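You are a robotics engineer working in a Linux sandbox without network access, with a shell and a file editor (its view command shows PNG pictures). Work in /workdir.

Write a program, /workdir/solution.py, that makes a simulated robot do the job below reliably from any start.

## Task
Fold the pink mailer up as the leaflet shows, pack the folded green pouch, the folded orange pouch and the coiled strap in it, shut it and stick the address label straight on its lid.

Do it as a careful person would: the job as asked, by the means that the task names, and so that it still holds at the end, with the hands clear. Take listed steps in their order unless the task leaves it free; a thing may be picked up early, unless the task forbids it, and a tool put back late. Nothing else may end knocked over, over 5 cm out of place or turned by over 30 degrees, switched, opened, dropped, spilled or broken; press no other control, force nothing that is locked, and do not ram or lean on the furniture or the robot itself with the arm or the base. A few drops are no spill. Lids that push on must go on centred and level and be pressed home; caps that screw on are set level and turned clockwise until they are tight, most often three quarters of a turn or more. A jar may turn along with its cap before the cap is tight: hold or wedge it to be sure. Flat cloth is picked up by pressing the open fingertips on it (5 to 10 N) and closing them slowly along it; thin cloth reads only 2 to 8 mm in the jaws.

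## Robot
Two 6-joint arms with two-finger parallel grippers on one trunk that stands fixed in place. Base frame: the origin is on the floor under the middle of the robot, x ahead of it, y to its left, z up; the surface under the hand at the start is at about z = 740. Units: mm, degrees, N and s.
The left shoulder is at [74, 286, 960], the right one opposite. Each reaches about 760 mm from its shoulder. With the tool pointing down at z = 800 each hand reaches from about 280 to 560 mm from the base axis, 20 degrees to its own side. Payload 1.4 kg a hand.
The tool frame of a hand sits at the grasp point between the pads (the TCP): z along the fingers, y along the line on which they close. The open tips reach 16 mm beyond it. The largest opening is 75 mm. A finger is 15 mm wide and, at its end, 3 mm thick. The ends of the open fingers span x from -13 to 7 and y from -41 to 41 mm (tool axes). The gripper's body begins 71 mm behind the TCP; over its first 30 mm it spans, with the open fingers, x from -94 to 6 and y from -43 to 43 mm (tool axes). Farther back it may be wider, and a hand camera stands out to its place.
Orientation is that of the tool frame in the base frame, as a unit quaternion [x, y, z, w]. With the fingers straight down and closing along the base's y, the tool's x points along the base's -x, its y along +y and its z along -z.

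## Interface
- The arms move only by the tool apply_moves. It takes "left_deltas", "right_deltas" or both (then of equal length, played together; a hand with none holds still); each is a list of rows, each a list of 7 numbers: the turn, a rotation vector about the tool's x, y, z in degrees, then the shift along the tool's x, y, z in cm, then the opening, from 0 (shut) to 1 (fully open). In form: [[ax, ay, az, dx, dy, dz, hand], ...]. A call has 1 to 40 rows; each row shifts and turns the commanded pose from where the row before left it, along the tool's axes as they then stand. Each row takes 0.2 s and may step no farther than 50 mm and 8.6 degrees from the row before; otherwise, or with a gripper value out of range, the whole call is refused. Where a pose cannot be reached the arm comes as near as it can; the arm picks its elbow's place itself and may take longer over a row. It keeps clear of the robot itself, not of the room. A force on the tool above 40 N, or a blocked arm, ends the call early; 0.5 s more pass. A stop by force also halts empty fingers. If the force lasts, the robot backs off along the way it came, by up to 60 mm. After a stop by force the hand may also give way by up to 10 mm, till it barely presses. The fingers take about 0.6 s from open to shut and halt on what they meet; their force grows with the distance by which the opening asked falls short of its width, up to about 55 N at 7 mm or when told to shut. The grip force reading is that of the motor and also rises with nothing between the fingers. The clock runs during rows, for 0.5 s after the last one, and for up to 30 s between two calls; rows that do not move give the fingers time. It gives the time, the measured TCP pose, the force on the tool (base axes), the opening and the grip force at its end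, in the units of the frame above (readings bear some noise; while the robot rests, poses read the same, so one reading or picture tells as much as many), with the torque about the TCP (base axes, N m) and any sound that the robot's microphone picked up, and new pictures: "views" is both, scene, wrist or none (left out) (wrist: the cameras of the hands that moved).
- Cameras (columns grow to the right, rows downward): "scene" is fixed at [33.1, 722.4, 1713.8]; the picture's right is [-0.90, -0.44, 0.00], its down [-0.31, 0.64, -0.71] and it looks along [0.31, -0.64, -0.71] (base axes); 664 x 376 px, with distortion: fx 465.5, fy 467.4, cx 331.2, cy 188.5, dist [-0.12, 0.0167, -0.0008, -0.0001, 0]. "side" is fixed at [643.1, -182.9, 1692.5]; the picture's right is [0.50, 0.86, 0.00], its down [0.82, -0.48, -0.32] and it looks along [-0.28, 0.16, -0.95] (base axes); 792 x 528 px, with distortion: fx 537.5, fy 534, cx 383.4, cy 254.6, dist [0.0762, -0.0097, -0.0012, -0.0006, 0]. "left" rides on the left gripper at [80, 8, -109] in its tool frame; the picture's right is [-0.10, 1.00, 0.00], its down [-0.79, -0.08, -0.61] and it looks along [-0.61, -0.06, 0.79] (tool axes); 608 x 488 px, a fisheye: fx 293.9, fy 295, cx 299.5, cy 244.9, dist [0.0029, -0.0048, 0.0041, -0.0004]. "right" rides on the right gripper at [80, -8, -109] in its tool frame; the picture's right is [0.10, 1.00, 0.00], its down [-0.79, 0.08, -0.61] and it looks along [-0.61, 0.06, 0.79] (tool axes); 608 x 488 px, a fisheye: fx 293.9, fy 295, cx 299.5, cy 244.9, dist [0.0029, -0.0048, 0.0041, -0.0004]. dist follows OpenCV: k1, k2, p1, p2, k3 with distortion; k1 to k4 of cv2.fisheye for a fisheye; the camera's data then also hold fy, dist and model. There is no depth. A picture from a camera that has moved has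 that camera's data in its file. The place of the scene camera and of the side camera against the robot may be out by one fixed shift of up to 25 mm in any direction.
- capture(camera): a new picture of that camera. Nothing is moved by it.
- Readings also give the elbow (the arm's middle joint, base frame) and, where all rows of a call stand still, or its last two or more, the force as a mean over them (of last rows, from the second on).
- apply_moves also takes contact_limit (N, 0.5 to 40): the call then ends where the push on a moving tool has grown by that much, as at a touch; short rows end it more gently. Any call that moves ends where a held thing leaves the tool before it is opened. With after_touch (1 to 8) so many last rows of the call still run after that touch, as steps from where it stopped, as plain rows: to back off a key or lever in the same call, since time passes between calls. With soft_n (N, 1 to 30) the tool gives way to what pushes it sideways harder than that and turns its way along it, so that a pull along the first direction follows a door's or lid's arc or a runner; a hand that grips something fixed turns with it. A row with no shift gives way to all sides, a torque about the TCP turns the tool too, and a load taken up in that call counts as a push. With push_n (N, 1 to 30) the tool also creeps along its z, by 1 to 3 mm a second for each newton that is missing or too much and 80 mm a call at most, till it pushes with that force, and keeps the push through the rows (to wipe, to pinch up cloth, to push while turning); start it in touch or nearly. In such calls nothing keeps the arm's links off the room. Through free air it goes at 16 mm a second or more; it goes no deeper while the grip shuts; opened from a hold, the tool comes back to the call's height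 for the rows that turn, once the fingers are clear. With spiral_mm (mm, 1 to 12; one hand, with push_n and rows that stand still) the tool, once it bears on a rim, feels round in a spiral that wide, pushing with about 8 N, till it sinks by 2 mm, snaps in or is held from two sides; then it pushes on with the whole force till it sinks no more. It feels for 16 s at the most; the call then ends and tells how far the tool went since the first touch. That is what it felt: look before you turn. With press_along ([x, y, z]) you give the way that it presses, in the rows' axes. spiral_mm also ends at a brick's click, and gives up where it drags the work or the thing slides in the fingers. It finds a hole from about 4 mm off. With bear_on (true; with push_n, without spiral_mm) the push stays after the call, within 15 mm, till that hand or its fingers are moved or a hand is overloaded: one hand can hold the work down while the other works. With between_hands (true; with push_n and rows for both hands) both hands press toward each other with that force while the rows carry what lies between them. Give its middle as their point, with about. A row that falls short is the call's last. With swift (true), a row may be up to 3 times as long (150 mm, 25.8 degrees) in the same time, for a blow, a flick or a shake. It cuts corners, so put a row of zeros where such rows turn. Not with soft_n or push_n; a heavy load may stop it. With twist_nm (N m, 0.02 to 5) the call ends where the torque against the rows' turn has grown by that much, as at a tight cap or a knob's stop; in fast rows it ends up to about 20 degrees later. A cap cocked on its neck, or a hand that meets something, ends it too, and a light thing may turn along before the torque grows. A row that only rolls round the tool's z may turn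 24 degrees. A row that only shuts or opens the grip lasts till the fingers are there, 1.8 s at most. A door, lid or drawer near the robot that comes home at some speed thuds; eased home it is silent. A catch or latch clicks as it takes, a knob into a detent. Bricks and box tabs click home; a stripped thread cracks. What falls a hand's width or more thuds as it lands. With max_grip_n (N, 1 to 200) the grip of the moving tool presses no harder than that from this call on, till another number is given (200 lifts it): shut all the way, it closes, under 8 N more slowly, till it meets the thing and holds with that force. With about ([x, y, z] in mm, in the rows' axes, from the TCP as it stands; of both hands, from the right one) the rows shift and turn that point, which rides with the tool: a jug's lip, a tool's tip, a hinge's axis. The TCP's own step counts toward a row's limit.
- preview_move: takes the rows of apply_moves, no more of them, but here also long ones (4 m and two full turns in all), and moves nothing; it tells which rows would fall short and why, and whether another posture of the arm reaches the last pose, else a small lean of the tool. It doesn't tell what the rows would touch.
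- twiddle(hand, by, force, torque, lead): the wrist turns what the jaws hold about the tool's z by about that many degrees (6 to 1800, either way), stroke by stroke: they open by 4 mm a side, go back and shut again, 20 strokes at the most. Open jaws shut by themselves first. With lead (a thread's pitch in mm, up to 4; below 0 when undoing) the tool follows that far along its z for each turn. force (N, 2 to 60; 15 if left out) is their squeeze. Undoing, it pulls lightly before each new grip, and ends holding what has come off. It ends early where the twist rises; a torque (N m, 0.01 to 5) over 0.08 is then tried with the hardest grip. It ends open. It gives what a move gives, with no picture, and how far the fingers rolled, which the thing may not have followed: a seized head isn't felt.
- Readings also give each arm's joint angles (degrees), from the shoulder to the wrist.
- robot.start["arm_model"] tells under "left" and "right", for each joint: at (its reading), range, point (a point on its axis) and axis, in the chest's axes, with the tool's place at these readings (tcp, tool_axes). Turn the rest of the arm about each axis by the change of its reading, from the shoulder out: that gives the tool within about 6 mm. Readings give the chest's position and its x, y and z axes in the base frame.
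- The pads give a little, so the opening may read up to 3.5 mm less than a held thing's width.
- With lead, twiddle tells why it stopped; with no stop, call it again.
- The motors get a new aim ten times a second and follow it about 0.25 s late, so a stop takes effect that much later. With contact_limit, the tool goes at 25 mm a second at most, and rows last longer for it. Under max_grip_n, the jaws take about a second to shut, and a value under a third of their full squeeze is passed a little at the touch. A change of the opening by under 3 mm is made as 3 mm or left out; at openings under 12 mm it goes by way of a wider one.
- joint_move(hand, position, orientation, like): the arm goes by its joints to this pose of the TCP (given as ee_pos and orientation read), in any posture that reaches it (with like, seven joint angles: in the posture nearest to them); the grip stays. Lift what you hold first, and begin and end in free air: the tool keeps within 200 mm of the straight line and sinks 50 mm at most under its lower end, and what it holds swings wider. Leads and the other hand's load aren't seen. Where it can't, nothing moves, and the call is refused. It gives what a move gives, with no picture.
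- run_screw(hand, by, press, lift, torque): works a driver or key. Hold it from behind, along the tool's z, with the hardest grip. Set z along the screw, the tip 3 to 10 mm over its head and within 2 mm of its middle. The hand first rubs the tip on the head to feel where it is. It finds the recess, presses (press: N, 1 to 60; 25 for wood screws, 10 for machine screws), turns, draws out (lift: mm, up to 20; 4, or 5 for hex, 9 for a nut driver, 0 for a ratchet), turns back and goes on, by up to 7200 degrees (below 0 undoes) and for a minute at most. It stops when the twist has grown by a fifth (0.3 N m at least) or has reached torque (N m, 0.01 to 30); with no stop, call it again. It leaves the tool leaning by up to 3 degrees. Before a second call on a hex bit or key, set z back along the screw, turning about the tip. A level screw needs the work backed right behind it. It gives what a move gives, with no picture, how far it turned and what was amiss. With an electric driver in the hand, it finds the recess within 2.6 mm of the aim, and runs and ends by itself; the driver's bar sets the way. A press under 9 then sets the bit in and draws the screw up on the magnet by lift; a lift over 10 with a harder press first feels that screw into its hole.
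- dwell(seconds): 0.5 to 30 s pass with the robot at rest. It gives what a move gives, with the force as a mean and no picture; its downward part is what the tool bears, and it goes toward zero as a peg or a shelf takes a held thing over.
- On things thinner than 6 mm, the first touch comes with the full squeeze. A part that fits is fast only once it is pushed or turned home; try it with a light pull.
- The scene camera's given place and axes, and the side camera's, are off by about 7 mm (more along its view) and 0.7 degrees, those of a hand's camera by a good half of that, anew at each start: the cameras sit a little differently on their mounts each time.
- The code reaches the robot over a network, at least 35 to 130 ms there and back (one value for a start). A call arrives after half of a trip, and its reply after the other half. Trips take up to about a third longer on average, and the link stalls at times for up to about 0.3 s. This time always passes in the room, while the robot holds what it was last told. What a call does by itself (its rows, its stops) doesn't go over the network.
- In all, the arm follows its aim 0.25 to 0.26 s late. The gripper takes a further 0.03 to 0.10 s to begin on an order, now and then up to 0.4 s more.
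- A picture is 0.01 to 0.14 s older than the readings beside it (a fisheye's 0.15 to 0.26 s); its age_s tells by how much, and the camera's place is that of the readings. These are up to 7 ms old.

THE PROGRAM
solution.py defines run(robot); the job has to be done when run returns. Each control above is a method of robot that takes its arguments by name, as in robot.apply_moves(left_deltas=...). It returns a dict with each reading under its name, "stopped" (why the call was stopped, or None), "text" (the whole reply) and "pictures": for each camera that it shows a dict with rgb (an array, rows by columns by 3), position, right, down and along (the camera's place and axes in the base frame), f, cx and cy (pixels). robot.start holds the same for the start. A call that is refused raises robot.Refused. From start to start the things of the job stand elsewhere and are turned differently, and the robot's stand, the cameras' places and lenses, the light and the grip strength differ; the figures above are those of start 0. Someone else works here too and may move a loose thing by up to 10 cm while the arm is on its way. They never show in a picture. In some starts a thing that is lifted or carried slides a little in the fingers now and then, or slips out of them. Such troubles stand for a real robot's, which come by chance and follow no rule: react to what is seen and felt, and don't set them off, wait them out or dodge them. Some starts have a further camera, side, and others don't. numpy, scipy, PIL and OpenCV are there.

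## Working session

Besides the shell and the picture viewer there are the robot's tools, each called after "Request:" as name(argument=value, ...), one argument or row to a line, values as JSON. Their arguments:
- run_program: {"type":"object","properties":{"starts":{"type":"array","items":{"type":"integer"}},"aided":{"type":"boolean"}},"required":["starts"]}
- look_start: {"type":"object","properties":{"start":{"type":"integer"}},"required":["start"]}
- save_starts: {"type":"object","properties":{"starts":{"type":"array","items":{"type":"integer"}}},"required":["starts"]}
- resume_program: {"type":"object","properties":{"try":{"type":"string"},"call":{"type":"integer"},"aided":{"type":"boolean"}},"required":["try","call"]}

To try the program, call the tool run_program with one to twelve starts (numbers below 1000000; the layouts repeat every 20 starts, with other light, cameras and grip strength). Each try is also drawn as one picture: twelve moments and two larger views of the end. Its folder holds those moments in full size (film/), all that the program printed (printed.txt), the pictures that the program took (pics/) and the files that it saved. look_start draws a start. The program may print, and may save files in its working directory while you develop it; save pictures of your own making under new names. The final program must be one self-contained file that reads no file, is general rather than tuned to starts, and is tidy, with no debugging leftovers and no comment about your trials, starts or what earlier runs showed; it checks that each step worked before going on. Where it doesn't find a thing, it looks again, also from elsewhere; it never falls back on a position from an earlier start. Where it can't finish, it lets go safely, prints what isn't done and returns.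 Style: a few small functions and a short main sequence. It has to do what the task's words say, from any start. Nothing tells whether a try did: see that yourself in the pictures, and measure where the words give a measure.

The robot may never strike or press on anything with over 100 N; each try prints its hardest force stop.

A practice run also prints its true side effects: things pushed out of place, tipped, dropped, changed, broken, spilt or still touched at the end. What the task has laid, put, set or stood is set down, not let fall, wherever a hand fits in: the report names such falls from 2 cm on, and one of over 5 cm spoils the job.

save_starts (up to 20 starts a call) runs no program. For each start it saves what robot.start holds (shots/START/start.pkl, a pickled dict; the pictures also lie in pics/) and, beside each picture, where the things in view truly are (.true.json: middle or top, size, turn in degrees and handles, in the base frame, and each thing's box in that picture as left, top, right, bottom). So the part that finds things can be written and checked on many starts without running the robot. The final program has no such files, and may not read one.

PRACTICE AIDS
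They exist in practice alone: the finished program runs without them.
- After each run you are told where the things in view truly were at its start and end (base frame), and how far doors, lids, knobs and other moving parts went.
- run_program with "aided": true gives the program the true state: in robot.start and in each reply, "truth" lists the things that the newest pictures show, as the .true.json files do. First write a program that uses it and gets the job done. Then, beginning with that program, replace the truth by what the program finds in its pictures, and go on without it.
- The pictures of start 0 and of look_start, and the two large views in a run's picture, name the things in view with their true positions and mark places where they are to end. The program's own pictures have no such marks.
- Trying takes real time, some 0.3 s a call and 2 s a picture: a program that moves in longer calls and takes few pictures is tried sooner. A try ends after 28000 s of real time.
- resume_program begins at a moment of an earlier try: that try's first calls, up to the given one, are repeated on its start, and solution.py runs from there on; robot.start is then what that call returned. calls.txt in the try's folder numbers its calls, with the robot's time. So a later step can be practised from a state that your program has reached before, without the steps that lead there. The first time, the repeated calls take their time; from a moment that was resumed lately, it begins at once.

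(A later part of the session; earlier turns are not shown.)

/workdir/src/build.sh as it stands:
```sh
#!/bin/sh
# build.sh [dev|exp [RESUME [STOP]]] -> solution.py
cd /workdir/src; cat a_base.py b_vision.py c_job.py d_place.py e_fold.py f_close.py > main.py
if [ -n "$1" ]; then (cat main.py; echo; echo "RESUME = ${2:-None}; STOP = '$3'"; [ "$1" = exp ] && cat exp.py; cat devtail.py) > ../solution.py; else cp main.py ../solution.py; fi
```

```bash
cd /workdir; sh src/build.sh dev; wc -l solution.py src/*.py
```

```text
  2341 solution.py
   333 src/a_base.py
   274 src/b_vision.py
   362 src/c_job.py
   305 src/d_place.py
   254 src/devtail.py
   462 src/e_fold.py
    18 src/exp.py
   349 src/f_close.py
  2085 src/main.py
  6783 total
```

Request:
run_program(
  starts=[25,27,37,24,26,29,33,34,36,38,30,39],
  aided=true,
)

```text
start 25: the program ran to its end; ended at 1375 s after 844 calls; force stops 0; side effects: none; picture: runs/091_start25/film.png
truly, at the start (base frame, mm): pink mailer middle [429.0, -98.0, 741.0], turned 22.0 degrees; folded green pouch middle [445.0, -383.0, 749.0], turned -138.0 degrees; pink mailer inside top [428.0, -94.0, 743.0], turned 22.0 degrees; folded orange pouch middle [319.0, -340.0, 749.0], turned 15.0 degrees; coiled strap middle [621.0, -200.0, 749.0], turned 158.0 degrees; address label middle [398.0, 289.0, 815.0], turned -101.0 degrees; pink mailer left lid wing middle [266.0, 23.0, 741.0], turned to 0.0 degrees (shut 90.0, open 0.0); pink mailer lid middle [365.0, 62.0, 741.0], turned to -0.0 degrees (shut 90.0, open 0.0); pink mailer left back ear middle [289.0, -62.0, 741.0], turned to 0.0 degrees (shut 90.0, open 0.0); pink mailer tuck flap middle [335.0, 138.0, 741.0], turned to -0.0 degrees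 (shut 90.0, open 0.0); pink mailer back wall middle [397.0, -17.0, 741.0], turned to -0.0 degrees (shut 90.0, open 0.0); pink mailer left front ear middle [352.0, -221.0, 741.0], turned to -0.0 degrees (shut 90.0, open 0.0); pink mailer left inner wall middle [250.0, -170.0, 741.0], turned to 0.0 degrees (shut 90.0, open 0.0); pink mailer left wall top middle [281.0, -157.0, 741.0], turned to 0.0 degrees (shut 90.0, open 0.0); pink mailer left outer wall middle [312.0, -145.0, 741.0], turned to -0.0 degrees (shut 90.0, open 0.0); pink mailer right lid wing middle [465.0, 103.0, 741.0], turned to 0.0 degrees (shut 90.0, open 0.0)
truly, at the end (base frame, mm): pink mailer middle [441.0, -63.0, 741.0], turned -91.0 degrees; folded green pouch middle [445.0, -37.0, 752.0], turned -89.0 degrees; pink mailer inside top [445.0, -63.0, 743.0], turned -91.0 degrees; folded orange pouch middle [441.0, -35.0, 770.0], turned 94.0 degrees; coiled strap middle [448.0, -124.0, 752.0], turned -38.0 degrees; address label middle [398.0, 289.0, 815.0], turned -101.0 degrees; pink mailer right lid wing middle [477.0, -146.0, 859.0], turned to 95.7 degrees (shut 90.0, open 0.0); pink mailer left lid wing middle [479.0, 20.0, 859.0], turned to 91.8 degrees (shut 90.0, open 0.0); pink mailer left wall top middle [442.0, 30.0, 803.0], turned to 89.0 degrees (shut 90.0, open 0.0); pink mailer right wall top middle [440.0, -156.0, 803.0], turned to 89.9 degrees (shut 90.0, open 0.0); pink mailer left front ear middle [411.0, 30.0, 771.0], turned to 89.5 degrees (shut 90.0, open 0.0); pink mailer left outer wall middle [442.0, 33.0, 772.0], turned to 89.5 degrees (shut 90.0, open 0.0); pink mailer right outer wall middle [440.0, -159.0, 772.0], turned to 89.5 degrees (shut 90.0, open 0.0);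 pink mailer left inner wall middle [442.0, 26.0, 773.0], turned to 90.3 degrees (shut 90.0, open 0.0); pink mailer tuck flap middle [477.0, -63.0, 923.0], turned to 68.7 degrees (shut 90.0, open 0.0); pink mailer right inner wall middle [440.0, -152.0, 773.0], turned to 89.5 degrees (shut 90.0, open 0.0)
truly, parts that move: pink mailer left lid wing turns from 90 (shut) to 0 (open) degrees: 0 at the start, -0.3 to 162.9 on the way, 91.8 at the end; pink mailer lid turns from 90 (shut) to 0 (open) degrees: -0 at the start, -12.9 to 10.5 on the way, -1.3 at the end; pink mailer left back ear turns from 90 (shut) to 0 (open) degrees: 0 at the start, -45.9 to 148 on the way, 89.5 at the end; pink mailer tuck flap turns from 90 (shut) to 0 (open) degrees: -0 at the start, -0 to 157.3 on the way, 68.7 at the end; pink mailer back wall turns from 90 (shut) to 0 (open) degrees: -0 at the start, -0.1 to 152.6 on the way, 89.2 at the end; pink mailer left front ear turns from 90 (shut) to 0 (open) degrees: -0 at the start, -30.8 to 148.6 on the way, 89.5 at the end; pink mailer left inner wall turns from 90 (shut) to 0 (open) degrees: 0 at the start, 0 to 110.4 on the way, 90.3 at the end; pink mailer left wall top turns from 90 (shut) to 0 (open) degrees: 0 at the start, -0.6 to 98.9 on the way, 89 at the end
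shut the lid: could not fold the tuck
shut the lid: could not fold the tuck
shut the lid: could not fold the tuck
shut the lid: could not fold the tuck
Stopped: could not shut the lid. Not done: close mailer, label mailer.

start 27: the program ran to its end; ended at 95 s after 85 calls; force stops 0; side effects: none; picture: runs/091_start27/film.png
truly, at the start (base frame, mm): pink mailer middle [373.0, 73.0, 741.0], turned -71.0 degrees; folded green pouch middle [603.0, -192.0, 749.0], turned 157.0 degrees; pink mailer inside top [377.0, 74.0, 743.0], turned -71.0 degrees; folded orange pouch middle [429.0, -267.0, 749.0], turned 166.0 degrees; coiled strap middle [681.0, -70.0, 749.0], turned 79.0 degrees; address label middle [565.0, 396.0, 815.0], turned -108.0 degrees; pink mailer left outer wall middle [333.0, 193.0, 741.0], turned to -0.0 degrees (shut 90.0, open 0.0); pink mailer left wall top middle [322.0, 225.0, 741.0], turned to 0.0 degrees (shut 90.0, open 0.0); pink mailer left inner wall middle [311.0, 256.0, 741.0], turned to 0.0 degrees (shut 90.0, open 0.0); pink mailer left back ear middle [417.0, 211.0, 741.0], turned to 0.0 degrees (shut 90.0, open 0.0); pink mailer left front ear middle [254.0, 157.0, 741.0], turned to -0.0 degrees (shut 90.0, open 0.0); pink mailer back wall middle [456.0, 101.0, 741.0], turned to -0.0 degrees (shut 90.0, open 0.0); pink mailer left lid wing middle [503.0, 229.0, 741.0], turned to 0.0 degrees (shut 90.0, open 0.0); pink mailer front wall middle [291.0, 45.0, 741.0], turned to 0.0 degrees (shut 90.0, open 0.0); pink mailer lid middle [536.0, 128.0, 741.0], turned to -0.0 degrees (shut 90.0, open 0.0); pink mailer right outer wall middle [414.0, -47.0, 741.0], turned to -0.0 degrees (shut 90.0, open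 0.0)
truly, at the end (base frame, mm): pink mailer middle [373.0, 73.0, 741.0], turned -71.0 degrees; folded green pouch middle [603.0, -192.0, 749.0], turned 157.0 degrees; pink mailer inside top [377.0, 74.0, 743.0], turned -71.0 degrees; folded orange pouch middle [429.0, -267.0, 749.0], turned 166.0 degrees; coiled strap middle [681.0, -70.0, 749.0], turned 79.0 degrees; address label middle [565.0, 396.0, 815.0], turned -108.0 degrees; pink mailer left inner wall middle [311.0, 256.0, 741.0], turned to 0.0 degrees (shut 90.0, open 0.0); pink mailer left wall top middle [322.0, 225.0, 741.0], turned to 0.0 degrees (shut 90.0, open 0.0); pink mailer right front ear middle [329.0, -66.0, 741.0], turned to -0.0 degrees (shut 90.0, open 0.0); pink mailer left outer wall middle [333.0, 193.0, 741.0], turned to -0.0 degrees (shut 90.0, open 0.0); pink mailer left back ear middle [417.0, 211.0, 741.0], turned to 0.0 degrees (shut 90.0, open 0.0); pink mailer right wall top middle [424.0, -79.0, 741.0], turned to 0.0 degrees (shut 90.0, open 0.0); pink mailer left front ear middle [254.0, 157.0, 741.0], turned to -0.0 degrees (shut 90.0, open 0.0); pink mailer right outer wall middle [414.0, -47.0, 741.0], turned to -0.0 degrees (shut 90.0, open 0.0); pink mailer right inner wall middle [435.0, -111.0, 741.0], turned to 0.0 degrees (shut 90.0, open 0.0); pink mailer front wall middle [291.0, 45.0, 741.0], turned to 0.0 degrees (shut 90.0, open 0.0)
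truly, parts that move: pink mailer left outer wall turns from 90 (shut) to 0 (open) degrees: -0 at the start, -0 to -0 on the way, -0 at the end; pink mailer left wall top turns from 90 (shut) to 0 (open) degrees: 0 at the start, 0 to 0 on the way, 0 at the end; pink mailer left inner wall turns from 90 (shut) to 0 (open) degrees: 0 at the start, 0 to 0 on the way, 0 at the end; pink mailer left back ear turns from 90 (shut) to 0 (open) degrees: 0 at the start, 0 to 0 on the way, 0 at the end; pink mailer left front ear turns from 90 (shut) to 0 (open) degrees: -0 at the start, -0 to -0 on the way, -0 at the end; pink mailer back wall turns from 90 (shut) to 0 (open) degrees: -0 at the start, -0 to -0 on the way, -0 at the end; pink mailer left lid wing turns from 90 (shut) to 0 (open) degrees: 0 at the start, 0 to 0 on the way, 0 at the end; pink mailer front wall turns from 90 (shut) to 0 (open) degrees: 0 at the start, 0 to 0 on the way, 0 at the end
Stopped: could not find the orange pouch. Not done: survey, make room, fold walls, fold sides, pack, close mailer, label mailer.

start 37: the program ran to its end; ended at 487 s after 317 calls; force stops 0; side effects: none; picture: runs/091_start37/film.png
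truly, at the start (base frame, mm): pink mailer middle [432.0, 53.0, 741.0], turned -83.0 degrees; folded green pouch middle [533.0, -237.0, 749.0], turned -147.0 degrees; pink mailer inside top [436.0, 53.0, 743.0], turned -83.0 degrees; folded orange pouch middle [525.0, -388.0, 749.0], turned -115.0 degrees; coiled strap middle [322.0, -145.0, 749.0], turned -45.0 degrees; address label middle [642.0, 353.0, 815.0], turned -117.0 degrees; pink mailer right front ear middle [361.0, -74.0, 741.0], turned to -0.0 degrees (shut 90.0, open 0.0); pink mailer right wall top middle [451.0, -106.0, 741.0], turned to 0.0 degrees (shut 90.0, open 0.0); pink mailer right outer wall middle [447.0, -73.0, 741.0], turned to -0.0 degrees (shut 90.0, open 0.0); pink mailer right inner wall middle [455.0, -139.0, 741.0], turned to 0.0 degrees (shut 90.0, open 0.0); pink mailer front wall middle [346.0, 42.0, 741.0], turned to 0.0 degrees (shut 90.0, open 0.0); pink mailer right back ear middle [531.0, -53.0, 741.0], turned to 0.0 degrees (shut 90.0, open 0.0); pink mailer left inner wall middle [408.0, 245.0, 741.0], turned to 0.0 degrees (shut 90.0, open 0.0); pink mailer left front ear middle [332.0, 159.0, 741.0], turned to -0.0 degrees (shut 90.0, open 0.0); pink mailer back wall middle [518.0, 64.0, 741.0], turned to -0.0 degrees (shut 90.0, open 0.0); pink mailer left wall top middle [412.0, 212.0, 741.0], turned to 0.0 degrees (shut 90.0, open 0.0)
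truly, at the end (base frame, mm): pink mailer middle [424.0, 15.0, 741.0], turned -82.0 degrees; folded green pouch middle [403.0, -344.0, 749.0], turned -155.0 degrees; pink mailer inside top [428.0, 16.0, 743.0], turned -82.0 degrees; folded orange pouch middle [525.0, -388.0, 749.0], turned -115.0 degrees; coiled strap middle [307.0, -410.0, 749.0], turned -5.0 degrees; address label middle [642.0, 353.0, 815.0], turned -117.0 degrees; pink mailer left front ear middle [344.0, 122.0, 770.0], turned to -14.7 degrees (shut 90.0, open 0.0); pink mailer right front ear middle [389.0, -107.0, 771.0], turned to 13.7 degrees (shut 90.0, open 0.0); pink mailer left inner wall middle [397.0, 207.0, 746.0], turned to 6.8 degrees (shut 90.0, open 0.0); pink mailer left wall top middle [402.0, 174.0, 742.0], turned to 0.4 degrees (shut 90.0, open 0.0); pink mailer left lid wing middle [500.0, 134.0, 853.0], turned to 0.1 degrees (shut 90.0, open 0.0); pink mailer left outer wall middle [406.0, 141.0, 742.0], turned to 0.4 degrees (shut 90.0, open 0.0); pink mailer right inner wall middle [451.0, -176.0, 747.0], turned to 9.1 degrees (shut 90.0, open 0.0); pink mailer left back ear middle [477.0, 141.0, 768.0], turned to -12.5 degrees (shut 90.0, open 0.0); pink mailer right wall top middle [446.0, -143.0, 742.0], turned to 1.1 degrees (shut 90.0, open 0.0); pink mailer right outer wall middle [442.0, -110.0, 742.0], turned to 0.0 degrees (shut 90.0, open 0.0)
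truly, parts that move: pink mailer right front ear turns from 90 (shut) to 0 (open) degrees: -0 at the start, -31.6 to 31.1 on the way, 13.7 at the end; pink mailer right wall top turns from 90 (shut) to 0 (open) degrees: 0 at the start, 0 to 13.3 on the way, 1.1 at the end; pink mailer right outer wall turns from 90 (shut) to 0 (open) degrees: -0 at the start, -0.1 to -0 on the way, 0 at the end; pink mailer right inner wall turns from 90 (shut) to 0 (open) degrees: 0 at the start, 0 to 27 on the way, 9.1 at the end; pink mailer front wall turns from 90 (shut) to 0 (open) degrees: 0 at the start, 0 to 147.9 on the way, 87.8 at the end; pink mailer right back ear turns from 90 (shut) to 0 (open) degrees: 0 at the start, -35.2 to 145.4 on the way, 81 at the end; pink mailer left inner wall turns from 90 (shut) to 0 (open) degrees: 0 at the start, 0 to 24 on the way, 6.8 at the end; pink mailer left front ear turns from 90 (shut) to 0 (open) degrees: -0 at the start, -31.6 to 2.3 on the way, -14.7 at the end
fold the ears in: the front ear is stuck
fold the ears in: the front ear is stuck
fold the ears in: the front ear is stuck
Stopped: could not fold the ears in. Not done: fold sides, pack, close mailer, label mailer.

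start 24: the program ran to its end; ended at 1079 s after 683 calls; force stops 0; side effects: none; picture: runs/091_start24/film.png
truly, at the start (base frame, mm): pink mailer middle [447.0, 63.0, 741.0], turned -76.0 degrees; folded green pouch middle [686.0, -60.0, 749.0], turned 18.0 degrees; pink mailer inside top [451.0, 64.0, 743.0], turned -76.0 degrees; folded orange pouch middle [635.0, -327.0, 749.0], turned 23.0 degrees; coiled strap middle [368.0, -268.0, 749.0], turned -122.0 degrees; address label middle [580.0, 397.0, 815.0], turned -115.0 degrees; pink mailer left front ear middle [335.0, 156.0, 741.0], turned to -0.0 degrees (shut 90.0, open 0.0); pink mailer left outer wall middle [416.0, 186.0, 741.0], turned to -0.0 degrees (shut 90.0, open 0.0); pink mailer left wall top middle [408.0, 219.0, 741.0], turned to 0.0 degrees (shut 90.0, open 0.0); pink mailer left inner wall middle [399.0, 251.0, 741.0], turned to 0.0 degrees (shut 90.0, open 0.0); pink mailer front wall middle [363.0, 42.0, 741.0], turned to 0.0 degrees (shut 90.0, open 0.0); pink mailer left back ear middle [501.0, 198.0, 741.0], turned to 0.0 degrees (shut 90.0, open 0.0); pink mailer back wall middle [532.0, 85.0, 741.0], turned to -0.0 degrees (shut 90.0, open 0.0); pink mailer right front ear middle [393.0, -71.0, 741.0], turned to -0.0 degrees (shut 90.0, open 0.0); pink mailer left lid wing middle [588.0, 210.0, 741.0], turned to 0.0 degrees (shut 90.0, open 0.0); pink mailer right outer wall middle [479.0, -59.0, 741.0], turned to -0.0 degrees (shut 90.0, open 0.0)
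truly, at the end (base frame, mm): pink mailer middle [390.0, 21.0, 741.0], turned -92.0 degrees; pink mailer inside top [394.0, 20.0, 743.0], turned -92.0 degrees; folded orange pouch middle [397.0, 52.0, 764.0], turned 90.0 degrees; address label middle [580.0, 397.0, 815.0], turned -115.0 degrees; pink mailer left lid wing middle [392.0, 105.0, 822.0], turned to 90.1 degrees (shut 90.0, open 0.0); pink mailer right lid wing middle [386.0, -65.0, 822.0], turned to 88.0 degrees (shut 90.0, open 0.0); pink mailer left wall top middle [394.0, 113.0, 802.0], turned to 90.5 degrees (shut 90.0, open 0.0); pink mailer right wall top middle [387.0, -72.0, 803.0], turned to 83.7 degrees (shut 90.0, open 0.0); pink mailer left outer wall middle [394.0, 117.0, 772.0], turned to 89.6 degrees (shut 90.0, open 0.0); pink mailer right outer wall middle [386.0, -75.0, 772.0], turned to 89.6 degrees (shut 90.0, open 0.0); pink mailer left inner wall middle [394.0, 109.0, 772.0], turned to 88.8 degrees (shut 90.0, open 0.0); pink mailer right inner wall middle [387.0, -68.0, 773.0], turned to 95.6 degrees (shut 90.0, open 0.0); pink mailer tuck flap middle [345.0, 22.0, 854.0], turned to 88.8 degrees (shut 90.0, open 0.0); pink mailer lid middle [404.0, 20.0, 838.0], turned to 48.1 degrees (shut 90.0, open 0.0); pink mailer front wall middle [334.0, 23.0, 772.0], turned to 90.4 degrees (shut 90.0, open 0.0); pink mailer back wall middle [446.0, 18.0, 772.0], turned to 91.0 degrees (shut 90.0, open 0.0)
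truly, parts that move: pink mailer left front ear turns from 90 (shut) to 0 (open) degrees: -0 at the start, -60.4 to 155.9 on the way, 89.5 at the end; pink mailer left outer wall turns from 90 (shut) to 0 (open) degrees: -0 at the start, -0.1 to 90.4 on the way, 89.6 at the end; pink mailer left wall top turns from 90 (shut) to 0 (open) degrees: 0 at the start, 0 to 98.2 on the way, 90.5 at the end; pink mailer left inner wall turns from 90 (shut) to 0 (open) degrees: 0 at the start, 0 to 110.6 on the way, 88.8 at the end; pink mailer front wall turns from 90 (shut) to 0 (open) degrees: 0 at the start, 0 to 155.5 on the way, 90.4 at the end; pink mailer left back ear turns from 90 (shut) to 0 (open) degrees: 0 at the start, -32.4 to 150.6 on the way, 89.5 at the end; pink mailer back wall turns from 90 (shut) to 0 (open) degrees: -0 at the start, -0 to 149.3 on the way, 91 at the end; pink mailer right front ear turns from 90 (shut) to 0 (open) degrees: -0 at the start, -60.4 to 154.4 on the way, 89.5 at the end
shut the lid: could not fold the tuck
shut the lid: the lid is caught
Stopped: could not shut the lid. Not done: close mailer, label mailer.

start 26: the program ran to its end; ended at 987 s after 592 calls; force stops 0; side effects: none; picture: runs/091_start26/film.png
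truly, at the start (base frame, mm): pink mailer middle [347.0, 92.0, 741.0], turned -85.0 degrees; folded green pouch middle [486.0, -96.0, 749.0], turned -116.0 degrees; pink mailer inside top [351.0, 92.0, 743.0], turned -85.0 degrees; folded orange pouch middle [464.0, -235.0, 749.0], turned 79.0 degrees; coiled strap middle [638.0, -176.0, 749.0], turned 63.0 degrees; address label middle [532.0, 389.0, 815.0], turned -86.0 degrees; pink mailer left front ear middle [252.0, 202.0, 741.0], turned to -0.0 degrees (shut 90.0, open 0.0); pink mailer left outer wall middle [336.0, 218.0, 741.0], turned to -0.0 degrees (shut 90.0, open 0.0); pink mailer left wall top middle [333.0, 251.0, 741.0], turned to 0.0 degrees (shut 90.0, open 0.0); pink mailer front wall middle [260.0, 84.0, 741.0], turned to -0.0 degrees (shut 90.0, open 0.0); pink mailer left inner wall middle [331.0, 285.0, 741.0], turned to 0.0 degrees (shut 90.0, open 0.0); pink mailer left back ear middle [422.0, 216.0, 741.0], turned to 0.0 degrees (shut 90.0, open 0.0); pink mailer back wall middle [434.0, 99.0, 741.0], turned to -0.0 degrees (shut 90.0, open 0.0); pink mailer right front ear middle [271.0, -32.0, 741.0], turned to -0.0 degrees (shut 90.0, open 0.0); pink mailer right outer wall middle [357.0, -34.0, 741.0], turned to -0.0 degrees (shut 90.0, open 0.0); pink mailer left lid wing middle [510.0, 213.0, 741.0], turned to 0.0 degrees (shut 90.0, open 0.0)
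truly, at the end (base frame, mm): pink mailer middle [406.0, -2.0, 741.0], turned -92.0 degrees; folded green pouch middle [417.0, 21.0, 752.0], turned -90.0 degrees; folded orange pouch middle [419.0, 19.0, 770.0], turned -90.0 degrees; coiled strap middle [415.0, -56.0, 752.0], turned -132.0 degrees; address label middle [406.0, -25.0, 802.0], turned -91.0 degrees; pink mailer right wall top middle [403.0, -95.0, 803.0], turned to 86.3 degrees (shut 90.0, open 0.0); pink mailer left wall top middle [409.0, 90.0, 803.0], turned to 87.4 degrees (shut 90.0, open 0.0); pink mailer right outer wall middle [403.0, -98.0, 772.0], turned to 89.6 degrees (shut 90.0, open 0.0); pink mailer left outer wall middle [409.0, 94.0, 772.0], turned to 89.6 degrees (shut 90.0, open 0.0); pink mailer left lid wing middle [409.0, 81.0, 778.0], turned to 94.0 degrees (shut 90.0, open 0.0); pink mailer right lid wing middle [404.0, -85.0, 778.0], turned to 94.4 degrees (shut 90.0, open 0.0); pink mailer right front ear middle [371.0, -94.0, 771.0], turned to 89.5 degrees (shut 90.0, open 0.0); pink mailer right inner wall middle [403.0, -91.0, 773.0], turned to 93.0 degrees (shut 90.0, open 0.0); pink mailer left inner wall middle [409.0, 87.0, 773.0], turned to 92.0 degrees (shut 90.0, open 0.0); pink mailer right back ear middle [434.0, -96.0, 770.0], turned to 89.5 degrees (shut 90.0, open 0.0); pink mailer left back ear middle [440.0, 89.0, 770.0], turned to 89.5 degrees (shut 90.0, open 0.0)
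truly, parts that move: pink mailer left front ear turns from 90 (shut) to 0 (open) degrees: -0 at the start, -27.9 to 150.4 on the way, 89.5 at the end; pink mailer left outer wall turns from 90 (shut) to 0 (open) degrees: -0 at the start, -0.1 to 90.4 on the way, 89.6 at the end; pink mailer left wall top turns from 90 (shut) to 0 (open) degrees: 0 at the start, 0 to 98.2 on the way, 87.4 at the end; pink mailer front wall turns from 90 (shut) to 0 (open) degrees: -0 at the start, -0 to 147 on the way, 89.3 at the end; pink mailer left inner wall turns from 90 (shut) to 0 (open) degrees: 0 at the start, 0 to 103.4 on the way, 92 at the end; pink mailer left back ear turns from 90 (shut) to 0 (open) degrees: 0 at the start, -34.1 to 150.7 on the way, 89.5 at the end; pink mailer back wall turns from 90 (shut) to 0 (open) degrees: -0 at the start, -0 to 149.7 on the way, 91.1 at the end; pink mailer right front ear turns from 90 (shut) to 0 (open) degrees: -0 at the start, -27.9 to 154 on the way, 89.5 at the end
fold the front wall: the finger slid off the front wall
The mailer is folded, packed, shut and labelled.

start 29: the program ran to its end; ended at 144 s after 125 calls; force stops 0; side effects: none; picture: runs/091_start29/film.png
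truly, at the start (base frame, mm): pink mailer middle [310.0, 214.0, 741.0], turned -94.0 degrees; folded green pouch middle [414.0, -67.0, 749.0], turned -103.0 degrees; pink mailer inside top [314.0, 214.0, 743.0], turned -94.0 degrees; folded orange pouch middle [514.0, -87.0, 749.0], turned 99.0 degrees; coiled strap middle [216.0, -46.0, 749.0], turned -65.0 degrees; address label middle [409.0, 485.0, 815.0], turned -86.0 degrees; pink mailer left outer wall middle [320.0, 340.0, 741.0], turned to -0.0 degrees (shut 90.0, open 0.0); pink mailer left wall top middle [322.0, 374.0, 741.0], turned to 0.0 degrees (shut 90.0, open 0.0); pink mailer left front ear middle [234.0, 337.0, 741.0], turned to -0.0 degrees (shut 90.0, open 0.0); pink mailer left back ear middle [404.0, 325.0, 741.0], turned to 0.0 degrees (shut 90.0, open 0.0); pink mailer front wall middle [224.0, 220.0, 741.0], turned to 0.0 degrees (shut 90.0, open 0.0); pink mailer back wall middle [397.0, 207.0, 741.0], turned to -0.0 degrees (shut 90.0, open 0.0); pink mailer left inner wall middle [325.0, 407.0, 741.0], turned to 0.0 degrees (shut 90.0, open 0.0); pink mailer left lid wing middle [491.0, 308.0, 741.0], turned to 0.0 degrees (shut 90.0, open 0.0); pink mailer lid middle [482.0, 201.0, 741.0], turned to -0.0 degrees (shut 90.0, open 0.0); pink mailer right outer wall middle [301.0, 88.0, 741.0], turned to -0.0 degrees (shut 90.0, open 0.0)
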